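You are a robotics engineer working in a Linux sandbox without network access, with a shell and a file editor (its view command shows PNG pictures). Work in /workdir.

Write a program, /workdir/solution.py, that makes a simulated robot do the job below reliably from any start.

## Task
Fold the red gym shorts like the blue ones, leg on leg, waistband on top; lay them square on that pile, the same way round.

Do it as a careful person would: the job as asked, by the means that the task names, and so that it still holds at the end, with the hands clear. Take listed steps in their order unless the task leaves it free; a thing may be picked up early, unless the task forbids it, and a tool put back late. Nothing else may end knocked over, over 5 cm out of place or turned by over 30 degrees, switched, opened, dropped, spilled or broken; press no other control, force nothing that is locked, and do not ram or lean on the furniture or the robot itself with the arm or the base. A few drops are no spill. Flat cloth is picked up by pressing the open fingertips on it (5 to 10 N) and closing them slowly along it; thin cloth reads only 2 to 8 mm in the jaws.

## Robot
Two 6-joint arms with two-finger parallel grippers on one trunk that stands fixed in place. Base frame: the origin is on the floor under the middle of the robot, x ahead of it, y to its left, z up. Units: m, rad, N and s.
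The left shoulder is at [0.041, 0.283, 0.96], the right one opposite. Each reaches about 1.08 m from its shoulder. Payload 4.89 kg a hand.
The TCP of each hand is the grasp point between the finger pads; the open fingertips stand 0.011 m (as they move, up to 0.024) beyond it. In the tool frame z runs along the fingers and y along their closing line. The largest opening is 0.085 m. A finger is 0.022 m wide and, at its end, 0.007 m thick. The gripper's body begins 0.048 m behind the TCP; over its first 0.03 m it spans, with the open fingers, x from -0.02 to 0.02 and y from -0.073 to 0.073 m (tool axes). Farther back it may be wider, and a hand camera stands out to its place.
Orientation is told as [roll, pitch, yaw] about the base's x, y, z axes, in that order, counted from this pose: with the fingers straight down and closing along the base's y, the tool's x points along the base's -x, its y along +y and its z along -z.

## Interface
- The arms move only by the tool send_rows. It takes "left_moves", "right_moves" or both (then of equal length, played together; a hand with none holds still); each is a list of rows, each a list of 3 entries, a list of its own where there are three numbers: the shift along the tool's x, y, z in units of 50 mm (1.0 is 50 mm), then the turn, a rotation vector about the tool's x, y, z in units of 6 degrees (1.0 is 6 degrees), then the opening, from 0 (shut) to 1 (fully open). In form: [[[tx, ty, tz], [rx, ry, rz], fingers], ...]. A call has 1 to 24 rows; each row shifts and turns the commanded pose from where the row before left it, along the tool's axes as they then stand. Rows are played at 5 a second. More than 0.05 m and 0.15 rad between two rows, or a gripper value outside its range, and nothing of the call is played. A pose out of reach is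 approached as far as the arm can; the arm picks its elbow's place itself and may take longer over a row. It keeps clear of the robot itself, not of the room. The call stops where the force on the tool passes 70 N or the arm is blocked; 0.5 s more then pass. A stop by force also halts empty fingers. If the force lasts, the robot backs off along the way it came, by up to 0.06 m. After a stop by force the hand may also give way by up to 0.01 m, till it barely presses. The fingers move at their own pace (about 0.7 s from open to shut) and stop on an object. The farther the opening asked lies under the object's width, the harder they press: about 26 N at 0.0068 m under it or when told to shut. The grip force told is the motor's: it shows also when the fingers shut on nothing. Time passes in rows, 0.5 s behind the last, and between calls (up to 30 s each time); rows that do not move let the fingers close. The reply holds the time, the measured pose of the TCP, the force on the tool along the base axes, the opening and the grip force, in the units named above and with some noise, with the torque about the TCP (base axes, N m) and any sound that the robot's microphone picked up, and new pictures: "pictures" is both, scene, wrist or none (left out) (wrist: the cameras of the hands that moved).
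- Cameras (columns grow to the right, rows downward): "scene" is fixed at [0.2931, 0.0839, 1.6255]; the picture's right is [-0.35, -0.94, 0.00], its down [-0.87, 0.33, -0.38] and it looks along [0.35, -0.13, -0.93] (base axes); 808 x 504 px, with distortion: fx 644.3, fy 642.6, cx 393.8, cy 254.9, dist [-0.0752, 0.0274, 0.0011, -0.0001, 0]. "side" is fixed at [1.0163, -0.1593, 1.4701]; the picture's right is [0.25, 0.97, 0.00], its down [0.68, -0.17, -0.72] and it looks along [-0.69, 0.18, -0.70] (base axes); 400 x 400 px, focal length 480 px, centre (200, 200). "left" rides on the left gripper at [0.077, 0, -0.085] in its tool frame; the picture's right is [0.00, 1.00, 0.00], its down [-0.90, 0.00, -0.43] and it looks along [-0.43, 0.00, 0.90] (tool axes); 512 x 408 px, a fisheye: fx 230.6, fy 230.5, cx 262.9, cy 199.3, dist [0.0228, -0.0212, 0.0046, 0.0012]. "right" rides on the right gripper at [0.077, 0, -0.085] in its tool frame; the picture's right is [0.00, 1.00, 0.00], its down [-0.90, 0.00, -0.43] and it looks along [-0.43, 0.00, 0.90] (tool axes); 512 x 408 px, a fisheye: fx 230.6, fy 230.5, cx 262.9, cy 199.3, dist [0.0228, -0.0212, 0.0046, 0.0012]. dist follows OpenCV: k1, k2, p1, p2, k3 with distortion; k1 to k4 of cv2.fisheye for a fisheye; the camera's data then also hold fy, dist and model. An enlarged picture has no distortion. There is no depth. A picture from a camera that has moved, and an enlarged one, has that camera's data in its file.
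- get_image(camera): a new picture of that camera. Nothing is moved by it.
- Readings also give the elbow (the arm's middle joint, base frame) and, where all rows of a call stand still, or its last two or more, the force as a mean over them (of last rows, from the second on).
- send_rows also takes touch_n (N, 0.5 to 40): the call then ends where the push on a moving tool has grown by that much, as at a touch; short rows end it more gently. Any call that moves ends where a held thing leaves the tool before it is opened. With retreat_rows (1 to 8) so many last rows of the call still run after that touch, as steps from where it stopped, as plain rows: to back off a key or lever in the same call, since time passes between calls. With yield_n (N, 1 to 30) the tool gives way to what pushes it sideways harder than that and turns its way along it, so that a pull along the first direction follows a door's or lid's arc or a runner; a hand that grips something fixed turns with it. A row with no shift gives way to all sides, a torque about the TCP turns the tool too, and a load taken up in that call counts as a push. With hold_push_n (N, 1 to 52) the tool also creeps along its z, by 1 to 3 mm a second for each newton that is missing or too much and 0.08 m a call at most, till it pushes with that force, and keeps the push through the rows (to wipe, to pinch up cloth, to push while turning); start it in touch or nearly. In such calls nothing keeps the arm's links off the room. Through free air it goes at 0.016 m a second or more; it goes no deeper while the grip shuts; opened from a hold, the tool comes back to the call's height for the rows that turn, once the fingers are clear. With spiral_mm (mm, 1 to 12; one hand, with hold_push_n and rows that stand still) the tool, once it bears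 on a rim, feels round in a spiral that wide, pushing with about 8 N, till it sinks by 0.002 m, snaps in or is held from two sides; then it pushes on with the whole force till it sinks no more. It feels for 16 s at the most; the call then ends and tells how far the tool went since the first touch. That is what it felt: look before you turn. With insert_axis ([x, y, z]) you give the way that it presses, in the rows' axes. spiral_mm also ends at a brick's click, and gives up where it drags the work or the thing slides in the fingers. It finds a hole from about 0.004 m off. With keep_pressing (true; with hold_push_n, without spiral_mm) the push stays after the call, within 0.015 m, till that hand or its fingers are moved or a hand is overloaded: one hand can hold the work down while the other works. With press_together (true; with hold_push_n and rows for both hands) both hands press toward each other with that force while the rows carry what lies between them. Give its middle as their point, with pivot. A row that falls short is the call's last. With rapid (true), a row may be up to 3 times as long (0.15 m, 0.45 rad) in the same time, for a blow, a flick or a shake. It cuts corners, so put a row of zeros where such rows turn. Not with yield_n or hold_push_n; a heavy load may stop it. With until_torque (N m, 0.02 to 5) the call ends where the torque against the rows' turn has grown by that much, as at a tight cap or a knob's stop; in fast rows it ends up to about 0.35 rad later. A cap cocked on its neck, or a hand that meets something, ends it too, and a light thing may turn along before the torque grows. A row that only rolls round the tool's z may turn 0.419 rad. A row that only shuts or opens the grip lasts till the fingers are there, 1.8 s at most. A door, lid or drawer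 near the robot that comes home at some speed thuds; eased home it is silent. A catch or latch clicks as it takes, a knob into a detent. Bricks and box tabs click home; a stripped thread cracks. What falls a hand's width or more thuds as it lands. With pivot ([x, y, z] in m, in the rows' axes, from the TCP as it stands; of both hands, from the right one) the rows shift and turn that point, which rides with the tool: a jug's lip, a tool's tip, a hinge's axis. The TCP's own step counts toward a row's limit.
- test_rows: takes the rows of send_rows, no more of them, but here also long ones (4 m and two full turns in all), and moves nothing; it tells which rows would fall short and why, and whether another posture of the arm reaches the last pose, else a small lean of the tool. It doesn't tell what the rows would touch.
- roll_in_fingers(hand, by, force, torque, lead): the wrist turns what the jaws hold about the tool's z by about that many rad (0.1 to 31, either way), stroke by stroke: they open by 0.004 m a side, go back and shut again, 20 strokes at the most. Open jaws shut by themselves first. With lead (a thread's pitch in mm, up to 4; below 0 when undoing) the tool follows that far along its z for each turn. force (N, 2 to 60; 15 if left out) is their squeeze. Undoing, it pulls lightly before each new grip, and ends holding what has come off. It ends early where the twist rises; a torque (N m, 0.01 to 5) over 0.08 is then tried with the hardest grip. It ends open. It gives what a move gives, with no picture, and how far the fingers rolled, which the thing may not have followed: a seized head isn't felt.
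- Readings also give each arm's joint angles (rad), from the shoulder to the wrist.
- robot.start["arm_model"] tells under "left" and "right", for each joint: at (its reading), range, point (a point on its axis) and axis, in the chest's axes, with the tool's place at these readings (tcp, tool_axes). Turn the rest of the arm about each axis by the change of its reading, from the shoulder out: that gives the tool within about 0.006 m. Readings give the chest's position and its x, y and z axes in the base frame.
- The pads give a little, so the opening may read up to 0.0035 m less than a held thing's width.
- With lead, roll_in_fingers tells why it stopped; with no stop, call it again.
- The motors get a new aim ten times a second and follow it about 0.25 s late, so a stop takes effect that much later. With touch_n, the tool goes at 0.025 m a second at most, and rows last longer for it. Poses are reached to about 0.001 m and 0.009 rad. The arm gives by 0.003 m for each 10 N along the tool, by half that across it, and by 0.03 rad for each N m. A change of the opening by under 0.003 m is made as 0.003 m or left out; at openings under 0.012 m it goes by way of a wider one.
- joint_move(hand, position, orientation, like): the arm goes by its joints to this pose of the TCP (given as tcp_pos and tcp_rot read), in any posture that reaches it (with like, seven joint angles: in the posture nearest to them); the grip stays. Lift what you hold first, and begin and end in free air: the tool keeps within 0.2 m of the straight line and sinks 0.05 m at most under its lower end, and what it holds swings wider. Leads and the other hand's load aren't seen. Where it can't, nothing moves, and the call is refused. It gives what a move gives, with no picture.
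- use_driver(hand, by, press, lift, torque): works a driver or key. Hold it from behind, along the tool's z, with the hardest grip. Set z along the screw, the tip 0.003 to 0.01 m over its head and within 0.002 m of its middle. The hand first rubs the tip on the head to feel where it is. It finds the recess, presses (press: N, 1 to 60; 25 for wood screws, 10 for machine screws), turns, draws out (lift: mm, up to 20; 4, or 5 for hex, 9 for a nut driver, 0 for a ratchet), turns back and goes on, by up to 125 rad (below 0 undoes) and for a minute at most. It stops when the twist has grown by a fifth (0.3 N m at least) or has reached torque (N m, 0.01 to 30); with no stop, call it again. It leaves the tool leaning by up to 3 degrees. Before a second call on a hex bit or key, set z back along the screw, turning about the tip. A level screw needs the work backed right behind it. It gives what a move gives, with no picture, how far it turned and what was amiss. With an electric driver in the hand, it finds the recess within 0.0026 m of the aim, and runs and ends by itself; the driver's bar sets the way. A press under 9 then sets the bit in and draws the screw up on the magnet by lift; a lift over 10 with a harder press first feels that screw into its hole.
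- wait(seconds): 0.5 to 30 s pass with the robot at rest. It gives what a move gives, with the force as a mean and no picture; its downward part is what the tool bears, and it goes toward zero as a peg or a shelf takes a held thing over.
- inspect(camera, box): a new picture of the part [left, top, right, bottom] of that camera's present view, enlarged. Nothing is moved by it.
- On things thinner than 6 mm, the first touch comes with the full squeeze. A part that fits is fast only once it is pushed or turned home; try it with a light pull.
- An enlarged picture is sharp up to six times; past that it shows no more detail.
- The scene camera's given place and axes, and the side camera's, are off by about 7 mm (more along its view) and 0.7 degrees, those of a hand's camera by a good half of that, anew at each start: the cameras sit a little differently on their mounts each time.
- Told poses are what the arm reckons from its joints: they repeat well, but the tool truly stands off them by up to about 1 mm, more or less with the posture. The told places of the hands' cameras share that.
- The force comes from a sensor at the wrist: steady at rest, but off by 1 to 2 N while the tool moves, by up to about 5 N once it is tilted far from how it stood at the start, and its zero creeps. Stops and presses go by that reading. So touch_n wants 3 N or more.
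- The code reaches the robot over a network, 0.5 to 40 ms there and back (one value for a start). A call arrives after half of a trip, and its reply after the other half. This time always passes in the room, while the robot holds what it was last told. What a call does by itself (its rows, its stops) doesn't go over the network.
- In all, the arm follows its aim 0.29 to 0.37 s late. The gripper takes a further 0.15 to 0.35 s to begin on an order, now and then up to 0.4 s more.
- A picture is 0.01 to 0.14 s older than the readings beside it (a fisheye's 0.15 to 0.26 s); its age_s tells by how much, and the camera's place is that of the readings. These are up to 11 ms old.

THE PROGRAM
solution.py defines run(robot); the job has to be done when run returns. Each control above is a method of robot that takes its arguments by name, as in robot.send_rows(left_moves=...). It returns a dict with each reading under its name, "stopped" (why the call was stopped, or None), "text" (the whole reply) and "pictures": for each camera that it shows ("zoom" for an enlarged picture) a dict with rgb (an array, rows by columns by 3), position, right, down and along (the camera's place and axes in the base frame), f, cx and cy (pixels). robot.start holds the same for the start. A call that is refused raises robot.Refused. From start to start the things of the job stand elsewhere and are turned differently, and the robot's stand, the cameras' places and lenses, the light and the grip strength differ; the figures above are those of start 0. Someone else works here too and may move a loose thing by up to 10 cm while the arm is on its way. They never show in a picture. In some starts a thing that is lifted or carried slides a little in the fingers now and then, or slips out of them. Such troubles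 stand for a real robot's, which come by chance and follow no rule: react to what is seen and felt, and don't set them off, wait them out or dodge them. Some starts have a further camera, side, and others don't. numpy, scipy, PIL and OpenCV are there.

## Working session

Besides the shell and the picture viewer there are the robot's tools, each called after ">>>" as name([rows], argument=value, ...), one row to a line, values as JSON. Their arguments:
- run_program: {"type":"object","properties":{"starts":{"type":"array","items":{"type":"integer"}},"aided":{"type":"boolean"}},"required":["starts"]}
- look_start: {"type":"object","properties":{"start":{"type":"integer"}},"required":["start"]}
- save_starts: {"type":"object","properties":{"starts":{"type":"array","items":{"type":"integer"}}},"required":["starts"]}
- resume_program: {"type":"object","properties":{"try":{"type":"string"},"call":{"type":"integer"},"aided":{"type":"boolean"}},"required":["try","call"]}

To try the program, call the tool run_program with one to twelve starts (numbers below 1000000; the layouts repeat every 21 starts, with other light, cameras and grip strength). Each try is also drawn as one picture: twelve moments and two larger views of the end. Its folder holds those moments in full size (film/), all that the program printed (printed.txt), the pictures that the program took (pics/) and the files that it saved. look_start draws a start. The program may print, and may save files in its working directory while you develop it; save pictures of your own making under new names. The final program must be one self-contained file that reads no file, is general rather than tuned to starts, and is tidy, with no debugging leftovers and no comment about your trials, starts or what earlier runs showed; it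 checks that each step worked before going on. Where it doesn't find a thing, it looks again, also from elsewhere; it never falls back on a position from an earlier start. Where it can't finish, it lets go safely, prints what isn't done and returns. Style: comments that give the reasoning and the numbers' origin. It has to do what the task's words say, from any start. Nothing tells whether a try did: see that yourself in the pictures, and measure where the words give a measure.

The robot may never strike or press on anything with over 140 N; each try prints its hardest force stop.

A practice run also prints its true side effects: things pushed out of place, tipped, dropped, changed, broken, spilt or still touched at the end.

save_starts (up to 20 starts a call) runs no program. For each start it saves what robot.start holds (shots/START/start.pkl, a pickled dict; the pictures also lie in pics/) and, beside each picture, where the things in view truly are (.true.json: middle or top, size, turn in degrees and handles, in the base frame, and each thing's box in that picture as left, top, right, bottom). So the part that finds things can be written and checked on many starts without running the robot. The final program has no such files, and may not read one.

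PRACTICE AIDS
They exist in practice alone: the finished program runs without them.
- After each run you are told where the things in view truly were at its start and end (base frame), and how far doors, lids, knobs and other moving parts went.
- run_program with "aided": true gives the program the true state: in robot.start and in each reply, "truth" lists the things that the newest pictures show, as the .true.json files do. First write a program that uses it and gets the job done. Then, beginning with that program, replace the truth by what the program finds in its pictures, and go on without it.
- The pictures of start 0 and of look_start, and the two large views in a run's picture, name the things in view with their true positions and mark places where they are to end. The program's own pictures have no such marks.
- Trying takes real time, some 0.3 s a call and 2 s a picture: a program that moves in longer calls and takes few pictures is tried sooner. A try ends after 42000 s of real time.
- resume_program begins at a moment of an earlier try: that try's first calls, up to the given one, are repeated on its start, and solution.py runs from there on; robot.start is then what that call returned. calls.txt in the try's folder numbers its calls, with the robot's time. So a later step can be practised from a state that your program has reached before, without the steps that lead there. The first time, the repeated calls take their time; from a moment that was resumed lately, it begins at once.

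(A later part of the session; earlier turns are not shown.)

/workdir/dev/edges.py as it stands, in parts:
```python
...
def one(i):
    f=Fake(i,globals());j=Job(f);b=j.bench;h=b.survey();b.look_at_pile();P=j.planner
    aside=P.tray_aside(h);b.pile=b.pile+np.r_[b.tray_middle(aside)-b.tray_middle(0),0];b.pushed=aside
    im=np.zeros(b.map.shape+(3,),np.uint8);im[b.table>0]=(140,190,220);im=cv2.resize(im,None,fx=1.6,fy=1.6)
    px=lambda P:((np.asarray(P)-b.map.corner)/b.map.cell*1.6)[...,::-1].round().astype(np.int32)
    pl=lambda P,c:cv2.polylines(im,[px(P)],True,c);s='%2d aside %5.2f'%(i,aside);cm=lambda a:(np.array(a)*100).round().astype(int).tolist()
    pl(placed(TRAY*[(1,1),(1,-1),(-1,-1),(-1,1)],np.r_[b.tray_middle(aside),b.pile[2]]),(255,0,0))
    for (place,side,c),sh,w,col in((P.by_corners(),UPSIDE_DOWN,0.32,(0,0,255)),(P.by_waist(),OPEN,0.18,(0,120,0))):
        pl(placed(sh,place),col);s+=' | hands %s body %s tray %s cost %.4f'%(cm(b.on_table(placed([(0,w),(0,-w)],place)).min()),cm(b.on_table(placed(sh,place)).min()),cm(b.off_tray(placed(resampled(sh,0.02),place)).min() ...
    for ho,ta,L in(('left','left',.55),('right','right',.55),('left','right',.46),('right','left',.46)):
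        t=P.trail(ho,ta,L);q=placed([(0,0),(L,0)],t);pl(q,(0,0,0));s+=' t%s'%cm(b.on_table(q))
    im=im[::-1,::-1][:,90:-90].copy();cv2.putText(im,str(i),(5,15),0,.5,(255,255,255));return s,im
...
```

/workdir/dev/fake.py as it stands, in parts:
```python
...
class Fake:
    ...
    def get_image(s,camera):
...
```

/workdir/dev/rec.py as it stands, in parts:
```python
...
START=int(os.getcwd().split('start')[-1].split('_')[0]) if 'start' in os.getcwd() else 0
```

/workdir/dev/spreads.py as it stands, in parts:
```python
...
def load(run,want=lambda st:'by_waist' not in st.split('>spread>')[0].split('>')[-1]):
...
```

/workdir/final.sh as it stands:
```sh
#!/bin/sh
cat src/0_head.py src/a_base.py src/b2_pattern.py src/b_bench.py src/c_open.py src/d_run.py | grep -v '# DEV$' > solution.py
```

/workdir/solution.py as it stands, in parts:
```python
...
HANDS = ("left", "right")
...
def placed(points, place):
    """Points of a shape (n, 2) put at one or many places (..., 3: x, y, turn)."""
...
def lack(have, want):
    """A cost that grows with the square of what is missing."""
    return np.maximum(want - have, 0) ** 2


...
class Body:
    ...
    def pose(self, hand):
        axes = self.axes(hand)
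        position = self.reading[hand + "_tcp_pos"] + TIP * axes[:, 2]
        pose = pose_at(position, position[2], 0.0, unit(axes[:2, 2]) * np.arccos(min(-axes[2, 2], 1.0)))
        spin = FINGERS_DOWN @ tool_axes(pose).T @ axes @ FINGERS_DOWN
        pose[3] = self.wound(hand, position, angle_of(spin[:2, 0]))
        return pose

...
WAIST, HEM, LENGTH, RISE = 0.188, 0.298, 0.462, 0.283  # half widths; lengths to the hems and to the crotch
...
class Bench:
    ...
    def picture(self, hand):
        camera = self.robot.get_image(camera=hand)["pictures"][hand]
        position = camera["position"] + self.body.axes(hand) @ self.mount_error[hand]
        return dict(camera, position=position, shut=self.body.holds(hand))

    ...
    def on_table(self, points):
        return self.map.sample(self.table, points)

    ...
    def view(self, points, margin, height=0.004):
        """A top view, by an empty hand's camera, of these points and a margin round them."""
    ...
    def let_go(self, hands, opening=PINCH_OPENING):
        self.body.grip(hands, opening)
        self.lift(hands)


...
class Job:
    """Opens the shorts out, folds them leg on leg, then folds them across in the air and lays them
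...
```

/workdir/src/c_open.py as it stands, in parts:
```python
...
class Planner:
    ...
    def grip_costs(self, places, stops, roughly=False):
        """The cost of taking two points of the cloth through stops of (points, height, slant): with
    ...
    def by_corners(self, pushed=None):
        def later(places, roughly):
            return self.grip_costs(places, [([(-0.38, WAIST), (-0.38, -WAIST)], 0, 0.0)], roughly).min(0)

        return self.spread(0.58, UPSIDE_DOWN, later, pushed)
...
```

```bash
cd /workdir && cp /tmp/c.png /tmp/c0.png && cp -r src src_v8 && python - <<'E'
def sub(f,a,b):
    s=open(f).read();assert s.count(a)==1,(a,s.count(a));open(f,'w').write(s.replace(a,b))
C='src/c_open.py'
sub(C,'''        def later(places, roughly):
            return self.grip_costs(places, [([(-0.38, WAIST), (-0.38, -WAIST)], 0, 0.0)], roughly).min(0)
''','''        # Held by just any two corners, the shorts may trail behind either hand, and what falls over
        # the table's edge pulls the rest after it.
        flanks = [(x, y) for x in (0, -0.15, -0.3) for y in (-0.32, 0.32)]

        def later(places, roughly):
            brink = lack(self.bench.on_table(placed(flanks, places)), 0.09).sum(1)
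            return brink + self.grip_costs(places, [([(-0.38, WAIST), (-0.38, -WAIST)], 0, 0.0)], roughly).min(0)
''')
E
./final.sh && cp solution.py /tmp/v6.py && cp solution.py cand.py && cp final_v5.py solution.py && sed -i "s/s+=' | hands %s body/s+=' flank %s reach %s'%(cm(b.on_table(placed([(x,y) for x in(0,-.15,-.3) for y in(-.32,.32)],place)).min()),cm([b.duet(*[placed((x,side*k*0.29),place)[None] for k in(1,-1)],z,sl)[0] for x,z,sl in((SWING_END,.5,.9),(-.15,.12,.7),(0,0,.55))])) if w>.3 else '';s+=' | hands %s body/; s/;s+=' t%s'%cm(b.on_table(q))//" dev/edges.py && OMP_NUM_THREADS=1 python dev/edges.py final_v5.py && OMP_NUM_THREADS=1 python dev/edges.py cand.py
```

```text
 0 aside  0.00 flank -6 reach [4, 20, 3] | hands 2 body 1 tray 0 cost 0.0071 | hands 4 body 1 tray 0 cost 0.0071
 1 aside -0.32 flank 20 reach [22, 24, 7] | hands 20 body 7 tray 7 cost 0.0000 | hands 3 body 3 tray 10 cost 0.0073
 2 aside -0.13 flank 1 reach [22, 14, 0] | hands 1 body 2 tray 4 cost 0.0062 | hands 7 body 1 tray 10 cost 0.0364
 3 aside -0.16 flank 3 reach [30, 21, 4] | hands 3 body 5 tray 2 cost 0.0013 | hands 3 body 3 tray 2 cost 0.0075
 5 aside -0.32 flank 16 reach [14, 23, 7] | hands 16 body 8 tray 13 cost 0.0000 | hands 12 body 7 tray 11 cost 0.0033
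 6 aside -0.16 flank 4 reach [27, 23, 6] | hands 6 body 7 tray 8 cost 0.0000 | hands 4 body 3 tray 12 cost 0.0088
 7 aside -0.06 flank 1 reach [11, 20, 6] | hands 3 body 5 tray 3 cost 0.0007 | hands 20 body 6 tray 4 cost 0.0017
 8 aside -0.16 flank 2 reach [23, 25, 8] | hands 5 body 7 tray 7 cost 0.0000 | hands 6 body 6 tray 5 cost 0.0034
 9 aside  0.00 flank -1 reach [20, 20, 5] | hands -1 body 1 tray 0 cost 0.0069 | hands 5 body -1 tray 2 cost 0.0263
10 aside -0.16 flank 9 reach [22, 24, 7] | hands 9 body 11 tray 8 cost 0.0000 | hands 5 body 5 tray 9 cost 0.0029
11 aside  0.00 flank -4 reach [12, 24, 7] | hands 1 body 3 tray 1 cost 0.0025 | hands 5 body 5 tray 5 cost 0.0034
13 aside -0.32 flank 16 reach [19, 21, 7] | hands 16 body 13 tray 8 cost 0.0000 | hands 8 body 8 tray 17 cost 0.0030
14 aside -0.08 flank -2 reach [12, 20, 6] | hands 5 body 6 tray 4 cost 0.0009 | hands 18 body 5 tray 6 cost 0.0042
15 aside  0.00 flank -4 reach [14, 24, 7] | hands 1 body 3 tray 2 cost 0.0019 | hands 3 body 3 tray 2 cost 0.0052
16 aside  0.00 flank -2 reach [19, 24, 7] | hands 6 body 6 tray 4 cost 0.0002 | hands 4 body 4 tray 8 cost 0.0029
17 aside -0.16 flank 10 reach [22, 24, 7] | hands 10 body 9 tray 9 cost 0.0000 | hands 4 body 4 tray 8 cost 0.0051
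18 aside -0.32 flank 4 reach [25, 23, 7] | hands 7 body 8 tray 20 cost 0.0000 | hands 4 body 4 tray 15 cost 0.0053
19 aside  0.00 flank 2 reach [6, 20, 4] | hands 6 body 4 tray 4 cost 0.0015 | hands 21 body 4 tray 4 cost 0.0067
20 aside -0.16 flank 4 reach [25, 22, 5] | hands 4 body 6 tray 7 cost 0.0001 | hands 9 body 4 tray 6 cost 0.0065
 0 aside  0.00 flank 2 reach [9, 17, 1] | hands 10 body -1 tray 1 cost 0.0283 | hands 4 body 1 tray 0 cost 0.0071
 1 aside -0.32 flank 20 reach [22, 24, 7] | hands 20 body 7 tray 7 cost 0.0000 | hands 3 body 3 tray 10 cost 0.0073
 2 aside -0.13 flank 3 reach [19, 14, 1] | hands 3 body 1 tray 2 cost 0.0132 | hands 7 body 1 tray 10 cost 0.0364
 3 aside -0.32 flank 12 reach [25, 23, 7] | hands 12 body 6 tray 6 cost 0.0001 | hands 3 body 3 tray 18 cost 0.0075
 5 aside -0.32 flank 18 reach [23, 25, 8] | hands 18 body 9 tray 8 cost 0.0000 | hands 12 body 7 tray 11 cost 0.0033
 6 aside -0.16 flank 9 reach [24, 22, 5] | hands 9 body 6 tray 5 cost 0.0003 | hands 4 body 3 tray 12 cost 0.0088
 7 aside -0.06 flank 4 reach [9, 16, 2] | hands 9 body 10 tray 0 cost 0.0065 | hands 20 body 6 tray 4 cost 0.0017
 8 aside -0.32 flank 11 reach [20, 23, 7] | hands 15 body 9 tray 12 cost 0.0000 | hands 6 body 6 tray 18 cost 0.0029
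 9 aside -0.12 flank 6 reach [19, 16, 2] | hands 6 body 2 tray 4 cost 0.0044 | hands 5 body -1 tray 14 cost 0.0263
10 aside -0.16 flank 9 reach [22, 24, 7] | hands 9 body 11 tray 8 cost 0.0000 | hands 5 body 5 tray 9 cost 0.0029
11 aside -0.16 flank 9 reach [17, 22, 5] | hands 9 body 11 tray 6 cost 0.0001 | hands 22 body 6 tray 11 cost 0.0024
13 aside -0.32 flank 9 reach [20, 25, 9] | hands 9 body 11 tray 16 cost 0.0000 | hands 8 body 8 tray 17 cost 0.0030
14 aside -0.08 flank 3 reach [14, 18, 3] | hands 6 body 6 tray 1 cost 0.0080 | hands 18 body 5 tray 6 cost 0.0042
15 aside -0.16 flank 9 reach [17, 25, 8] | hands 10 body 7 tray 8 cost 0.0000 | hands 6 body 6 tray 12 cost 0.0039
16 aside -0.16 flank 11 reach [14, 31, 14] | hands 11 body 13 tray 9 cost 0.0000 | hands 8 body 6 tray 12 cost 0.0017
17 aside -0.16 flank 10 reach [22, 24, 7] | hands 10 body 9 tray 9 cost 0.0000 | hands 4 body 4 tray 8 cost 0.0051
18 aside -0.32 flank 9 reach [22, 24, 7] | hands 9 body 7 tray 17 cost 0.0000 | hands 4 body 4 tray 15 cost 0.0053
19 aside  0.00 flank 8 reach [6, 17, 1] | hands 8 body 4 tray 8 cost 0.0037 | hands 21 body 4 tray 4 cost 0.0067
20 aside -0.32 flank 20 reach [27, 24, 7] | hands 21 body 9 tray 6 cost 0.0000 | hands 9 body 4 tray 19 cost 0.0060
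```

View /tmp/c.png

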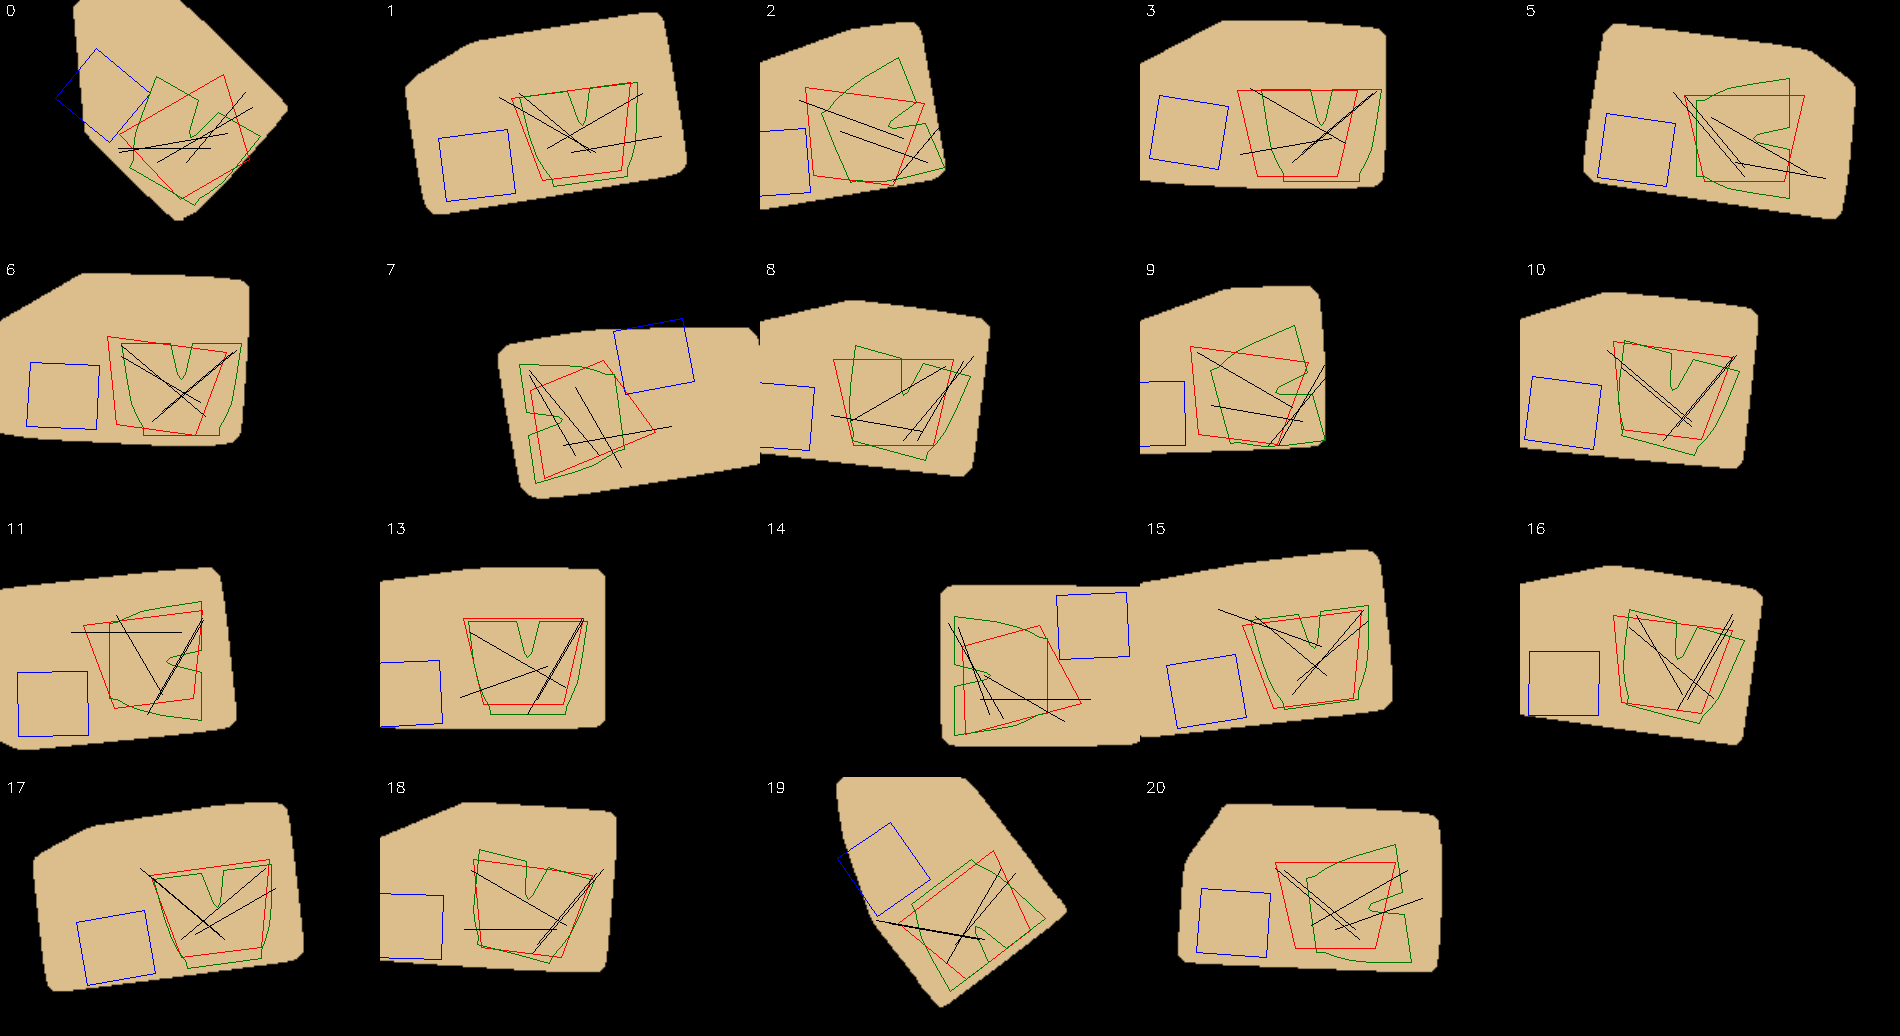

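>>> save_starts(starts=[2205])

```text
shots/2205: start.pkl, pics/000_scene.true.json, pics/000_right.true.json, pics/000_left.true.json, pics/000_side.true.json
```

```bash
cd /workdir && cat > dev/fall1.py <<'E'

OUT=sys.stdout
def main(robot):
    robot.start=pickle.load(open(f'/workdir/shots/{START}/start.pkl','rb'));j=Job(robot);b=j.bench
    j.body.reading=robot.wait(seconds=0.5);b.top=0.75;b.table=np.ones(b.map.shape);j.body.opening.update(left=0.0,right=0.0)
    def say(tag):
        r=j.body.reading;print(tag,*[(j.body.pose(h).round(3).tolist(),r[h+'_grip_width'],r[h+'_contact_force']) for h in HANDS],robot.T and {k:robot.T[k] for k in('centre','own_corners','neck','corners')},file=OUT)
    pts=np.array([j.body.pose(h)[:2] for h in HANDS]+[(0.5,0.2)])
    robot.get_image(camera='scene');say('held')
    b.let_go(['right']);b.view(pts,0.1);say('right off')
    b.let_go(['left']);b.picture('right');say('left off')
    robot.wait(seconds=2);b.picture('right');say('later')
E
cat final_v5.py dev/rec.py dev/fall1.py > solution.py
```

```text
(no output)
```

>>> resume_program(try="032_start2205", call=213, aided=true)

```text
start 2205: the program ran to its end; ended at 561 s after 11 calls; force stops 0; side effects: gym shorts on the floor; picture: runs/034_start2205/film.png
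truly, at the start (base frame, m): red gym shorts middle [0.638, 0.086, 0.782], its own corners (two of the hem, then the upper outer ends) [[0.657, 0.047, 0.751], [0.751, 0.127, 0.751], [0.691, 0.214, 0.756], [0.572, 0.159, 0.752]], the middle of its top edge [0.683, 0.153, 0.751], 18% lying open
truly, at the end (base frame, m): red gym shorts middle [0.66, 0.509, 0.034], its own corners (two of the hem, then the upper outer ends) [[0.704, 0.5, 0.105], [0.602, 0.47, 0.001], [0.734, 0.436, 0.076], [0.72, 0.625, 0.001]], the middle of its top edge [0.71, 0.578, 0.002], 17% lying open; folded blue shorts middle [0.978, 0.448, 0.778], turned 51.0 degrees; folded blue shorts middle [0.985, 0.442, 0.762], turned 49.0 degrees; linen tray middle [0.974, 0.447, 0.756], turned 50.0 degrees
held ([0.719, 0.448, 0.764, 0.667, 0.006, -0.0], 0.0035, [-3.0, 0.8, 1.3]) ([1.035, -0.1, 0.763, 0.894, 0.431, 0.144], 0.0009, [1.0, -0.8, -0.4]) {'centre': [0.684, 0.47, 0.398], 'own_corners': [[0.706, 0.465, 0.758], [0.607, 0.463, 0.106], [0.713, 0.429, 0.134], [0.707, 0.596, 0.368]], 'neck': [0.701, 0.55, 0.26], 'corners': [[0.64, 0.377, 0.591], [0.78, 0.52, 0.354], [0.707, 0.596, 0.368], [0.591, 0.399, 0.193]]}
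right off ([0.719, 0.448, 0.764, 0.667, 0.005, 0.002], 0.0035, [-2.8, 1.6, 0.7]) ([0.706, 0.12, 1.129, 0.696, 0.156, 0.127], 0.0851, [0.6, -0.6, 0.1]) {'centre': [0.684, 0.472, 0.398], 'own_corners': [[0.706, 0.465, 0.759], [0.605, 0.471, 0.107], [0.712, 0.431, 0.134], [0.716, 0.601, 0.369]], 'neck': [0.703, 0.552, 0.26], 'corners': [[0.781, 0.519, 0.354], [0.716, 0.601, 0.369], [0.591, 0.474, 0.145], [0.64, 0.377, 0.591]]}
left off ([0.719, 0.449, 0.89, 0.667, 0.002, -0.002], 0.0405, [-0.1, -0.6, 0.4]) ([0.706, 0.119, 1.128, 0.696, 0.156, 0.127], 0.0851, [0.4, -0.2, 0.5]) {'centre': [0.66, 0.509, 0.034], 'own_corners': [[0.704, 0.5, 0.105], [0.602, 0.47, 0.001], [0.734, 0.436, 0.076], [0.72, 0.625, 0.001]], 'neck': [0.71, 0.578, 0.002], 'corners': [[0.639, 0.373, 0.006], [0.781, 0.545, 0.01], [0.667, 0.637, 0.032], [0.514, 0.471, 0.003]]}
later ([0.719, 0.449, 0.89, 0.667, 0.002, -0.002], 0.0405, [-0.1, -0.6, 0.4]) ([0.706, 0.119, 1.128, 0.696, 0.156, 0.127], 0.0851, [0.4, -0.2, 0.5]) {'centre': [0.66, 0.509, 0.034], 'own_corners': [[0.704, 0.5, 0.105], [0.602, 0.47, 0.001], [0.734, 0.436, 0.076], [0.72, 0.625, 0.001]], 'neck': [0.71, 0.578, 0.002], 'corners': [[0.639, 0.373, 0.006], [0.781, 0.545, 0.01], [0.667, 0.637, 0.032], [0.514, 0.471, 0.003]]}
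```

```bash
cd /workdir; ls; cat final.sh; cat build.sh; wc -l src/*.py; grep -n "holds" src/*.py
```

```text
build.sh
buildr.sh
cand.py
dev
final.sh
final_v1.py
final_v2.py
final_v3.py
final_v4.py
final_v5.py
pics
runs
shots
solution.py
src
src_v1
src_v2
src_v3
src_v4
src_v5
src_v6
src_v7
src_v8
start0
#!/bin/sh
cat src/0_head.py src/a_base.py src/b2_pattern.py src/b_bench.py src/c_open.py src/d_run.py | grep -v '# DEV$' > solution.py
#!/bin/sh
cat src/a_base.py src/b2_pattern.py src/b_bench.py src/c_open.py dev/rec.py dev/$1.py > solution.py
   12 src/0_head.py
  444 src/a_base.py
   74 src/b2_pattern.py
  390 src/b_bench.py
  655 src/c_open.py
   10 src/d_run.py
 1585 total
src/a_base.py:350:    def holds(self, hand):
src/b_bench.py:38:        return dict(camera, position=position, shut=self.body.holds(hand))
src/b_bench.py:98:        return {hand: self.rest(hand) for hand in HANDS if not self.body.holds(hand)}
src/b_bench.py:153:            other = self.body.pose(OTHER[hand]) if self.body.holds(OTHER[hand]) else self.rest(OTHER[hand])
src/b_bench.py:335:        poses = {hand: body.pose(hand) for hand in HANDS if body.holds(hand)}
src/b_bench.py:358:        missed = [hand for hand in poses if not body.holds(hand) or body.width(hand) < 0.0013 * layers]
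src/c_open.py:263:        return [hand for hand in HANDS if self.body.holds(hand)]
src/c_open.py:275:            grips = {hand: grip for hand, grip in grips.items() if not self.body.holds(hand)}
src/c_open.py:280:        holding = [hand for hand in tries[0][1] if self.body.holds(hand)]
src/c_open.py:303:        if not all(self.body.holds(hand) for hand in ways):
```

```bash
cd /workdir; cat src/a_base.py
```

```text
from collections import Counter
from functools import cached_property

import cv2
import numpy as np
from scipy import ndimage
from scipy.optimize import least_squares, minimize
from scipy.spatial.transform import Rotation

HANDS = ("left", "right")
OTHER = {"left": "right", "right": "left"}
SIDE = {"left": 1.0, "right": -1.0}
FINGERS_DOWN = np.diag([-1.0, 1.0, -1.0])  # the tool's axes at roll = pitch = yaw = 0
FULL_OPENING = 0.085
TIP = 0.024  # the shut fingertips stand this far beyond the TCP
AIR = 0.045  # kept between the two arms


class Failed(Exception):
    """The job cannot be finished; the text says what is left undone."""


class Setback(Exception):
    """A step did not work: look again and go on from what is seen."""


# ---------------------------------------------------------------- plane geometry

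def unit(v):
    v = np.asarray(v, float)
    return v / np.maximum(np.linalg.norm(v, axis=-1, keepdims=True), 1e-9)


def norm(v):
    return np.linalg.norm(v, axis=-1)


def along(angle):
    return np.stack([np.cos(angle), np.sin(angle)], -1)


def angle_of(v):
    return np.arctan2(v[..., 1], v[..., 0])


def left_of(v):
    return np.stack([-v[..., 1], v[..., 0]], -1)


def wrap(angle, period=2 * np.pi):
    return (angle + period / 2) % period - period / 2


def placed(points, place):
    """Points of a shape (n, 2) put at one or many places (..., 3: x, y, turn)."""
    points, place = np.asarray(points, float), np.asarray(place, float)
    if points.ndim > 1:
        place = place[..., None, :]
    ex = along(place[..., 2])
    return place[..., :2] + points[..., :1] * ex + points[..., 1:] * left_of(ex)


def unplaced(points, place):
    ex = along(place[2])
    return (np.asarray(points) - place[:2]) @ np.stack([ex, left_of(ex)], -1)


def lack(have, want):
    """A cost that grows with the square of what is missing."""
    return np.maximum(want - have, 0) ** 2


def resampled(polygon, step):
    """Evenly spaced points round a closed polygon."""
    ring = np.vstack([polygon, polygon[:1]])
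    run = np.r_[0, np.cumsum(norm(np.diff(ring, axis=0)))]
    at = np.linspace(0, run[-1], max(int(run[-1] / step), 3), endpoint=False)
    return np.stack([np.interp(at, run, ring[:, k]) for k in (0, 1)], -1)


# ---------------------------------------------------------------- pictures

def project(camera, points):
    """Pixels of base-frame points in a hand's fisheye, and whether each is in clear view."""
    ray = points - camera["position"]
    x, y, z = (ray @ camera[axis] for axis in ("right", "down", "along"))
    radius = np.hypot(x, y) + 1e-12
    angle = np.arctan2(radius, z)
    k, a2 = camera["dist"], angle ** 2
    scale = angle * (1 + a2 * (k[0] + a2 * (k[1] + a2 * (k[2] + a2 * k[3])))) / radius
    u, v = x * scale * camera["f"] + camera["cx"], y * scale * camera["fy"] + camera["cy"]
    rows, columns = camera["rgb"].shape[:2]
    clear = (angle < 1.08) & (u > 1) & (u < columns - 2) & (v > 1) & (v < rows - 2)  # the lens is black past 1.08 rad
    if camera.get("shut"):
        # The shut fingertips enter the picture at y/z = 0.1, and their links fall away to both sides.
        return u, v, clear & (y < np.maximum(0.08 * z, 0.55 * np.abs(x)))
    # The open ones enter at y/z = 0.18 and x/z = +-0.33; between them the view is free down to the palm, at y/z = 0.7.
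    return u, v, clear & ((y < 0.13 * z) | ((np.abs(x) < 0.26 * z) & (y < 0.55 * z)))


class Grid:
    """Square cells on a level plane; cell [i, j] lies at corner + (i, j) * cell."""

    def __init__(self, middle, half_size, cell):
        half_size = np.broadcast_to(half_size, 2)
        self.corner, self.cell = np.asarray(middle) - half_size, cell
        self.shape = tuple(np.round(2 * half_size / cell).astype(int))

    def points(self):
        return self.corner + np.moveaxis(np.indices(self.shape), 0, -1) * self.cell

    def sample(self, values, points):
        index = np.moveaxis((np.asarray(points) - self.corner) / self.cell, -1, 0)
        found = ndimage.map_coordinates(values, index.reshape(2, -1), float, order=1, mode="nearest")
        return found.reshape(index.shape[1:])

    def filled(self, polygon):
        mask = np.zeros(self.shape, np.uint8)
        corners = np.round((polygon - self.corner)[:, ::-1] / self.cell * 16).astype(np.int32)
        return cv2.fillPoly(mask, [corners], 1, shift=4) > 0

    def depth(self, mask):
        """Distance from the mask's edge, positive inside."""
        inside, outside = (cv2.distanceTransform(m.astype(np.uint8), cv2.DIST_L2, 5) for m in (mask, ~mask))
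        return np.where(mask, inside - 0.5, 0.5 - outside) * self.cell


class TopView:
    """A picture redrawn as seen from straight above, true to scale at one height."""

    def __init__(self, camera, grid, height):
        self.grid, self.eye, self.height = grid, camera["position"], height
        u, v, self.clear = project(camera, np.dstack([grid.points(), np.full(grid.shape, height)]))
        smooth = cv2.GaussianBlur(camera["rgb"].astype(np.float32), (0, 0), 0.7)
        self.rgb = cv2.remap(smooth, u.astype(np.float32), v.astype(np.float32), cv2.INTER_LINEAR)

    def red(self):
        # (R - 2G + B) / R is about 0.5 on red cloth and 0 or less on wood and grey, in any light.
        r, g, b = np.moveaxis(self.rgb, -1, 0)
        return self.clear & (r - 2 * g + b > 0.2 * r + 3) & (r > 1.25 * b)

    def blue(self):
        # Navy has green nearer to red than to blue, unlike the arms' pale blue caps or teal paint.
        r, g, b = np.moveaxis(self.rgb, -1, 0)
        return self.clear & (b - r > 0.17 * b + 3) & (b - g > 0.9 * (g - r)) & (b - g > 0.12 * b)

    def yellowness(self):
        r, g, b = np.moveaxis(self.rgb, -1, 0)
        return (np.minimum(r, g) - b) / (g + 10)

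    def red_rim(self):
        """The points at which the red cloth is seen to end."""
        red = ndimage.binary_closing(ndimage.binary_opening(self.red()))
        return self.grid.points()[red & ~ndimage.binary_erosion(red) & ndimage.binary_erosion(self.clear, iterations=3)]

    def overhang(self, point, outward):
        """How far beyond this point the red cloth ends, or None if that edge is not in view."""
        steps = np.arange(-0.06, 0.07, 0.001)
        strip = point + steps[:, None, None] * outward + np.linspace(-0.015, 0.015, 5)[:, None] * left_of(outward)
        seen = self.grid.sample(self.clear, strip).min(1) > 0.99
        red = self.grid.sample(self.red(), strip[seen]).mean(1)
        if len(red) < 20 or red[0] < 0.9 or red[-1] > 0.1:
            return None
        return steps[seen][0] + 0.001 * red.sum()


class Patch:
    """The largest connected piece of a mask in a top view."""

    def __init__(self, view, mask):
        self.view, self.grid = view, view.grid
        labels, count = ndimage.label(ndimage.binary_opening(mask))
        self.area = 0.0
        if count == 0:
            return
        self.mask = ndimage.binary_fill_holes(labels == 1 + np.argmax(np.bincount(labels.ravel())[1:]))
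        self.points = self.grid.points()[self.mask]
        self.area = len(self.points) * self.grid.cell ** 2
        self.middle = self.points.mean(0)
        self.depth = self.grid.depth(self.mask)
        rim = cv2.findContours(self.mask.astype(np.uint8), cv2.RETR_EXTERNAL, cv2.CHAIN_APPROX_NONE)[0][0]
        rim = ndimage.gaussian_filter1d(rim[:, 0, ::-1] * self.grid.cell, 1.0, axis=0, mode="wrap")
        self.outline = resampled(self.grid.corner + rim, 0.004)
        hidden = ~ndimage.binary_erosion(view.clear, iterations=2)
        self.whole = not (hidden & self.mask).any()

    def inside(self, points):
        return self.grid.sample(self.depth, points)

    def inward(self, point, radius=0.04):
        """The way from a point of the outline into the patch."""
        return unit(self.points[norm(self.points - point) < radius].mean(0) - point)

    def creases(self):
        """The cells, away from the edge, that are 4 % lighter or darker than the cloth 0.01 m round them.
        The arms' shadows are too soft for that, and the picture's grain is too fine."""
        light, cloth = np.log(self.view.rgb[..., 0] + 10), (self.depth > 0.006).astype(float)
        total, weight = (ndimage.gaussian_filter(values, 0.01 / self.grid.cell) for values in (light * cloth, cloth))
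        contrast = ndimage.gaussian_filter(light, 1.0) - total / np.maximum(weight, 1e-3)
        return self.grid.points()[(np.abs(contrast) > 0.04) & (self.depth > 0.02)]

    def corners(self, arm=0.035, widest=2.3):
        """Jutting corners as (point, angle between the outline's two sides), sharpest first."""
        k = int(arm / 0.004)
        before, after = (np.roll(self.outline, s, 0) - self.outline for s in (k, -k))
        angle = (angle_of(before) - angle_of(after)) % (2 * np.pi)
        sharpest = (angle == ndimage.minimum_filter1d(angle, k + 1, mode="wrap")) & (angle < widest)
        return sorted(zip(self.outline[sharpest], angle[sharpest]), key=lambda corner: corner[1])


# ---------------------------------------------------------------- arms

def pose_at(xy, z, yaw, lean=(0.0, 0.0)):
    """A pose is x, y, z of the shut fingertips, a yaw and a lean (the level way that the fingers
    slant, as long as the slant's angle)."""
    return np.array([xy[0], xy[1], z, yaw, lean[0], lean[1]], float)


def raised(pose, by):
    return pose + [0, 0, by, 0, 0, 0]


def shorter(opening):
    """How much shorter open fingers are than shut ones: they swing on links of 0.057 m."""
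    return 0.057 - np.sqrt(0.057 ** 2 - (opening / 2 - 0.006) ** 2)


def skew_of(pair):
    """How far the line between the hands' points is turned from side by side."""
    return wrap(angle_of(pair["left"] - pair["right"]) - np.pi / 2)


def finger_axis(lean):
    angle = norm(lean)[..., None]
    return np.concatenate([np.sinc(angle / np.pi) * lean, -np.cos(angle)], -1)


def tool_axes(pose):
    slant = np.stack([pose[..., 5], -pose[..., 4], 0 * pose[..., 4]], -1)
    spin = pose[..., 3:4] * [0, 0, 1.0]
    return (Rotation.from_rotvec(slant) * Rotation.from_rotvec(spin)).as_matrix() @ FINGERS_DOWN


class Arm:
    """Reach and shape of one arm, elbow up, from the link sizes in the robot's own model."""

    # From the fingertips, in the tool's axes: flange, palm, fingers, both knuckles and the camera.
    HAND = np.array([(0, 0, -0.19), (0, 0, -0.12), (0, 0, -0.02), (0, 0.04, -0.085), (0, -0.04, -0.085),
                     (0.077, 0, -0.115)])
    RADII = np.array([0.085] * 4 + [0.05] * 8 + [0.045, 0.045, 0.025, 0.03, 0.03, 0.03])

    def __init__(self, hand, start):
        model = start["arm_model"][hand]
        point, across = np.array(model["point"]), np.array(model["axis"][1])
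        flat = point - np.outer(point @ across, across)
        self.foot = point[0] + start["chest position"]
        self.upper, self.fore = norm(flat[3] - flat[1]), norm(flat[4] - flat[3])
        self.offset = (point[0] - point[5]) @ across
        self.knuckle, to_tcp = np.abs(np.array(model["axis"][5:]) @ (model["tcp"] - point[5]))
        self.hand = to_tcp + TIP
        self.span = self.upper + self.fore - 0.008  # short of a straight elbow, where the joints race
        self.folded = 0.18  # any nearer, and the wrist meets the shoulder's housing

    def heading(self, xy):
        return angle_of(np.asarray(xy)[..., :2] - self.foot[:2])

    def swivel(self, xy):
        """The way the arm's plane runs with the wrist over xy; the wrist's roll is counted from it."""
        distance = np.maximum(norm(np.asarray(xy)[..., :2] - self.foot[:2]), abs(self.offset))
        return self.heading(xy) + np.arcsin(self.offset / distance)

    def _wrist(self, pose):
        fingers = finger_axis(pose[..., 4:])
        centre = pose[..., :3] - self.hand * fingers
        turn = self.swivel(centre)
        across = np.stack([-np.sin(turn), np.cos(turn), 0 * turn], -1)
        inner = centre - self.knuckle * unit(np.cross(fingers, across))
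        return inner + self.offset * across, inner, centre

    def _stretch(self, pose):
        return norm(self._wrist(pose)[0] - self.foot)

    def slack(self, pose):
        """Reach to spare in a pose, outward or inward."""
        stretch = self._stretch(pose)
        return np.minimum(self.span - stretch, stretch - self.folded)

    def spare(self, xy, z, slant):
        """Level reach to spare at many points, with the fingers slanting outward by that angle."""
        rise = z + self.hand * np.cos(slant) - self.knuckle * np.sin(slant) - self.foot[2]
        out = np.sqrt(self.span ** 2 - rise ** 2) + self.hand * np.sin(slant) + self.knuckle * np.cos(slant)
        return np.hypot(out, self.offset) - norm(xy - self.foot[:2])

    def reaching(self, poses):
        """The poses with the fingers slanted just as far as it takes to reach them, and with the
        wrist's roll kept within its range of 3.05 rad."""
        poses = np.array(poses, float)
        out = along(self.heading(poses))
        for _ in range(40):
            stretch = self._stretch(poses)
            short = (norm(poses[:, 4:]) < 1.1) * (stretch - np.clip(stretch, self.folded, self.span))
            if np.abs(short).max() < 0.0005:
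                break
            poses[:, 4:] += np.clip(short / self.hand, -0.1, 0.1)[:, None] * out
        swivel = self.swivel(poses)
        poses[:, 3] = np.clip(poses[:, 3], swivel - 2.85, swivel + 2.85)
        return poses

    def balls(self, pose):
        """Centres of balls (of RADII) that cover the upper arm, the forearm, the wrist, the hand and its camera."""
        wrist, inner, centre = self._wrist(pose)
        span = np.minimum(norm(wrist - self.foot), self.upper + self.fore - 1e-4)[..., None]
        line = unit(wrist - self.foot)
        ahead = (self.upper ** 2 - self.fore ** 2 + span ** 2) / (2 * span)
        up = unit([0, 0, 1.0] - line * line[..., 2:])
        elbow = self.foot + ahead * line + np.sqrt(np.maximum(self.upper ** 2 - ahead ** 2, 0)) * up
        hand = pose[..., None, :3] + self.HAND @ np.swapaxes(tool_axes(pose), -1, -2)
        aside = (inner - wrist)[..., None, :]  # the upper arm is set off from the arm's plane as far as the wrist is
        upper = np.linspace(self.foot, elbow, 5, axis=-2)[..., 1:, :] + aside
        return np.concatenate([upper, np.linspace(elbow, wrist, 6, axis=-2), np.stack([inner, centre], -2), hand], -2)


class Body:
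    """Moves the two hands through poses in the base frame and keeps the latest readings."""

    def __init__(self, robot):
        self.robot, self.reading = robot, robot.start
        self.arm = {hand: Arm(hand, robot.start) for hand in HANDS}
        self.opening = {hand: FULL_OPENING for hand in HANDS}

    def axes(self, hand):
        return Rotation.from_euler("xyz", self.reading[hand + "_tcp_rot"]).as_matrix() @ FINGERS_DOWN

    def pose(self, hand):
        axes = self.axes(hand)
        position = self.reading[hand + "_tcp_pos"] + TIP * axes[:, 2]
        pose = pose_at(position, position[2], 0.0, unit(axes[:2, 2]) * np.arccos(min(-axes[2, 2], 1.0)))
        spin = FINGERS_DOWN @ tool_axes(pose).T @ axes @ FINGERS_DOWN
        pose[3] = self.wound(hand, position, angle_of(spin[:2, 0]))
        return pose

    def wound(self, hand, xy, yaw, period=2 * np.pi):
        """That yaw as the wrist reaches it; with a period of pi, the nearer of the jaws' two ways."""
        swivel = self.arm[hand].swivel(xy)
        return swivel + wrap(yaw - swivel, period)

    def width(self, hand):
        return self.reading[hand + "_grip_width"]

    def holds(self, hand):
        """One layer of the cloth reads 1.7 mm in the shut jaws, and empty jaws read 0."""
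        return self.opening[hand] == 0 and self.width(hand) > 0.0007

    def gap(self, left, right):
        """The air between the two arms."""
        return self._gaps(self.arm["left"].balls(left), self.arm["right"].balls(right)).min((-1, -2))

    @staticmethod
    def _gaps(a, b):
        squares = (a ** 2).sum(-1)[..., :, None] + (b ** 2).sum(-1)[..., None, :] - 2 * a @ np.swapaxes(b, -1, -2)
        return np.sqrt(np.abs(squares)) - Arm.RADII - Arm.RADII[:, None]

    def parted(self, left, right):
        """Two series of poses with the hands slanted as little and as smoothly as gives them reach
        and air, and keeps their knuckles and cameras higher than their fingertips."""
        arms = [self.arm[hand] for hand in HANDS]
        poses = np.array([arm.reaching(path) for arm, path in zip(arms, (left, right))])
        nudges = 1e-5 * np.eye(5, 4, -1).reshape(5, 2, 1, 2)

        def cost(flat):
            more = flat.reshape(2, -1, 2)
            tried = (poses + np.pad(more + nudges, [(0, 0)] * 3 + [(4, 0)])).swapaxes(0, 1).reshape(2, -1, 6)
            balls = [arm.balls(path) for arm, path in zip(arms, tried)]
            amiss = lack(self._gaps(*balls), AIR).sum((1, 2))
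            for arm, path, ball in zip(arms, tried, balls):
                amiss += 5 * lack(arm.slack(path), 0) + lack(ball[:, -3:, 2] - path[:, 2:3], 0.02).sum(1)
            each = 2000 * amiss.reshape(5, -1) + ((more + nudges) ** 2).sum((1, 3))
            steps = np.diff(more, axis=1, prepend=more[:, :1], append=more[:, -1:])
            slope = ((each[1:] - each[0]) / 1e-5).reshape(2, 2, -1).swapaxes(1, 2) - 20 * np.diff(steps, axis=1)
            return each[0].sum() + 10 * (steps ** 2).sum(), slope.ravel()

        if self.gap(*poses).min() < AIR:
            more = minimize(cost, np.zeros(poses[..., 4:].size), jac=True, method="L-BFGS-B", options={"maxiter": 60}).x
            poses[..., 4:] += more.reshape(2, -1, 2)
        return {hand: arm.reaching(path) for hand, arm, path in zip(HANDS, arms, poses)}

    def send(self, rows, **options):
        try:
            self.reading = self.robot.send_rows(**{hand + "_moves": r for hand, r in rows.items()}, **options)
        except self.robot.Refused as refusal:
            raise Setback(f"a move was refused ({refusal})") from refusal
        return self.reading["stopped"]

    def grip(self, hands, *openings, **options):
        """Set the fingers to these openings, a row for each."""
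        rows = [[[0.0] * 3, [0.0] * 3, float(opening / FULL_OPENING)] for opening in openings]
        self.opening.update(dict.fromkeys(hands, openings[-1]))
        self.send(dict.fromkeys(hands, rows), **options)

    def trace(self, ways):
        """Close-set, reachable poses from where the hands are through their waypoints."""
        paths = {}
        for hand, way in ways.items():
            stops = np.vstack([self.pose(hand), way])
            legs = [np.linspace(a, b, max(40 // len(way), 10), endpoint=False) for a, b in zip(stops, stops[1:])]
            paths[hand] = self.arm[hand].reaching(np.vstack(legs + [stops[-1:]])[1:])
        if len(paths) == 2:
            paths = self.parted(**paths)
        return {hand: np.vstack([self.pose(hand), path]) for hand, path in paths.items()}

    def move(self, ways, speed=0.22, pause=0, settle=0, **options):
        """Take the hands together through their waypoints at about that speed (m/s), easing in and
        out, with so many still rows before and after. Returns why the move was stopped, or None."""
        rapid = speed > 0.24  # plain rows: 0.05 m and 0.15 rad each, five a second
        paths = self.trace(ways)
        effort = 1e-6
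        for path in paths.values():
            step = np.diff(path, axis=0)
            effort = np.maximum(effort, norm(step[:, :3]) / (speed / 5))
            effort = np.maximum(effort, (np.abs(step[:, 3]) + norm(step[:, 4:])) / (0.3 if rapid else 0.135))
        run = np.r_[0, np.cumsum(effort)]
        shares = np.r_[0.5, np.ones(max(int(np.ceil(run[-1] - 1.3)), 0)), 0.6, 0.2]
        at = np.cumsum(shares) / shares.sum() * run[-1]
        if rapid:
            options["rapid"] = True
        at = np.r_[np.zeros(1 + pause), at, np.full(settle, at[-1])]
        return self.play({hand: np.stack([np.interp(at, run, column) for column in path.T], -1)
                          for hand, path in paths.items()}, **options)

    def play(self, paths, **options):
        """One row from each pose to the next. Returns why the move was stopped, or None."""
        rows = {}
        for hand, poses in paths.items():
            axes = tool_axes(poses)
            back = axes[:-1].transpose(0, 2, 1)
            shifts = (back @ np.diff(poses[:, :3] - TIP * axes[:, :, 2], axis=0)[..., None])[..., 0] / 0.05
            turns = Rotation.from_matrix(back @ axes[1:]).as_rotvec(degrees=True) / 6
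            fingers = self.opening[hand] / FULL_OPENING
            rows[hand] = [[s.tolist(), t.tolist(), fingers] for s, t in zip(shifts.round(6), turns.round(6))]
        for first in range(0, len(shifts), 24):
            stopped = self.send({hand: r[first:first + 24] for hand, r in rows.items()}, **options)
            if stopped:
                return stopped
        return None
```

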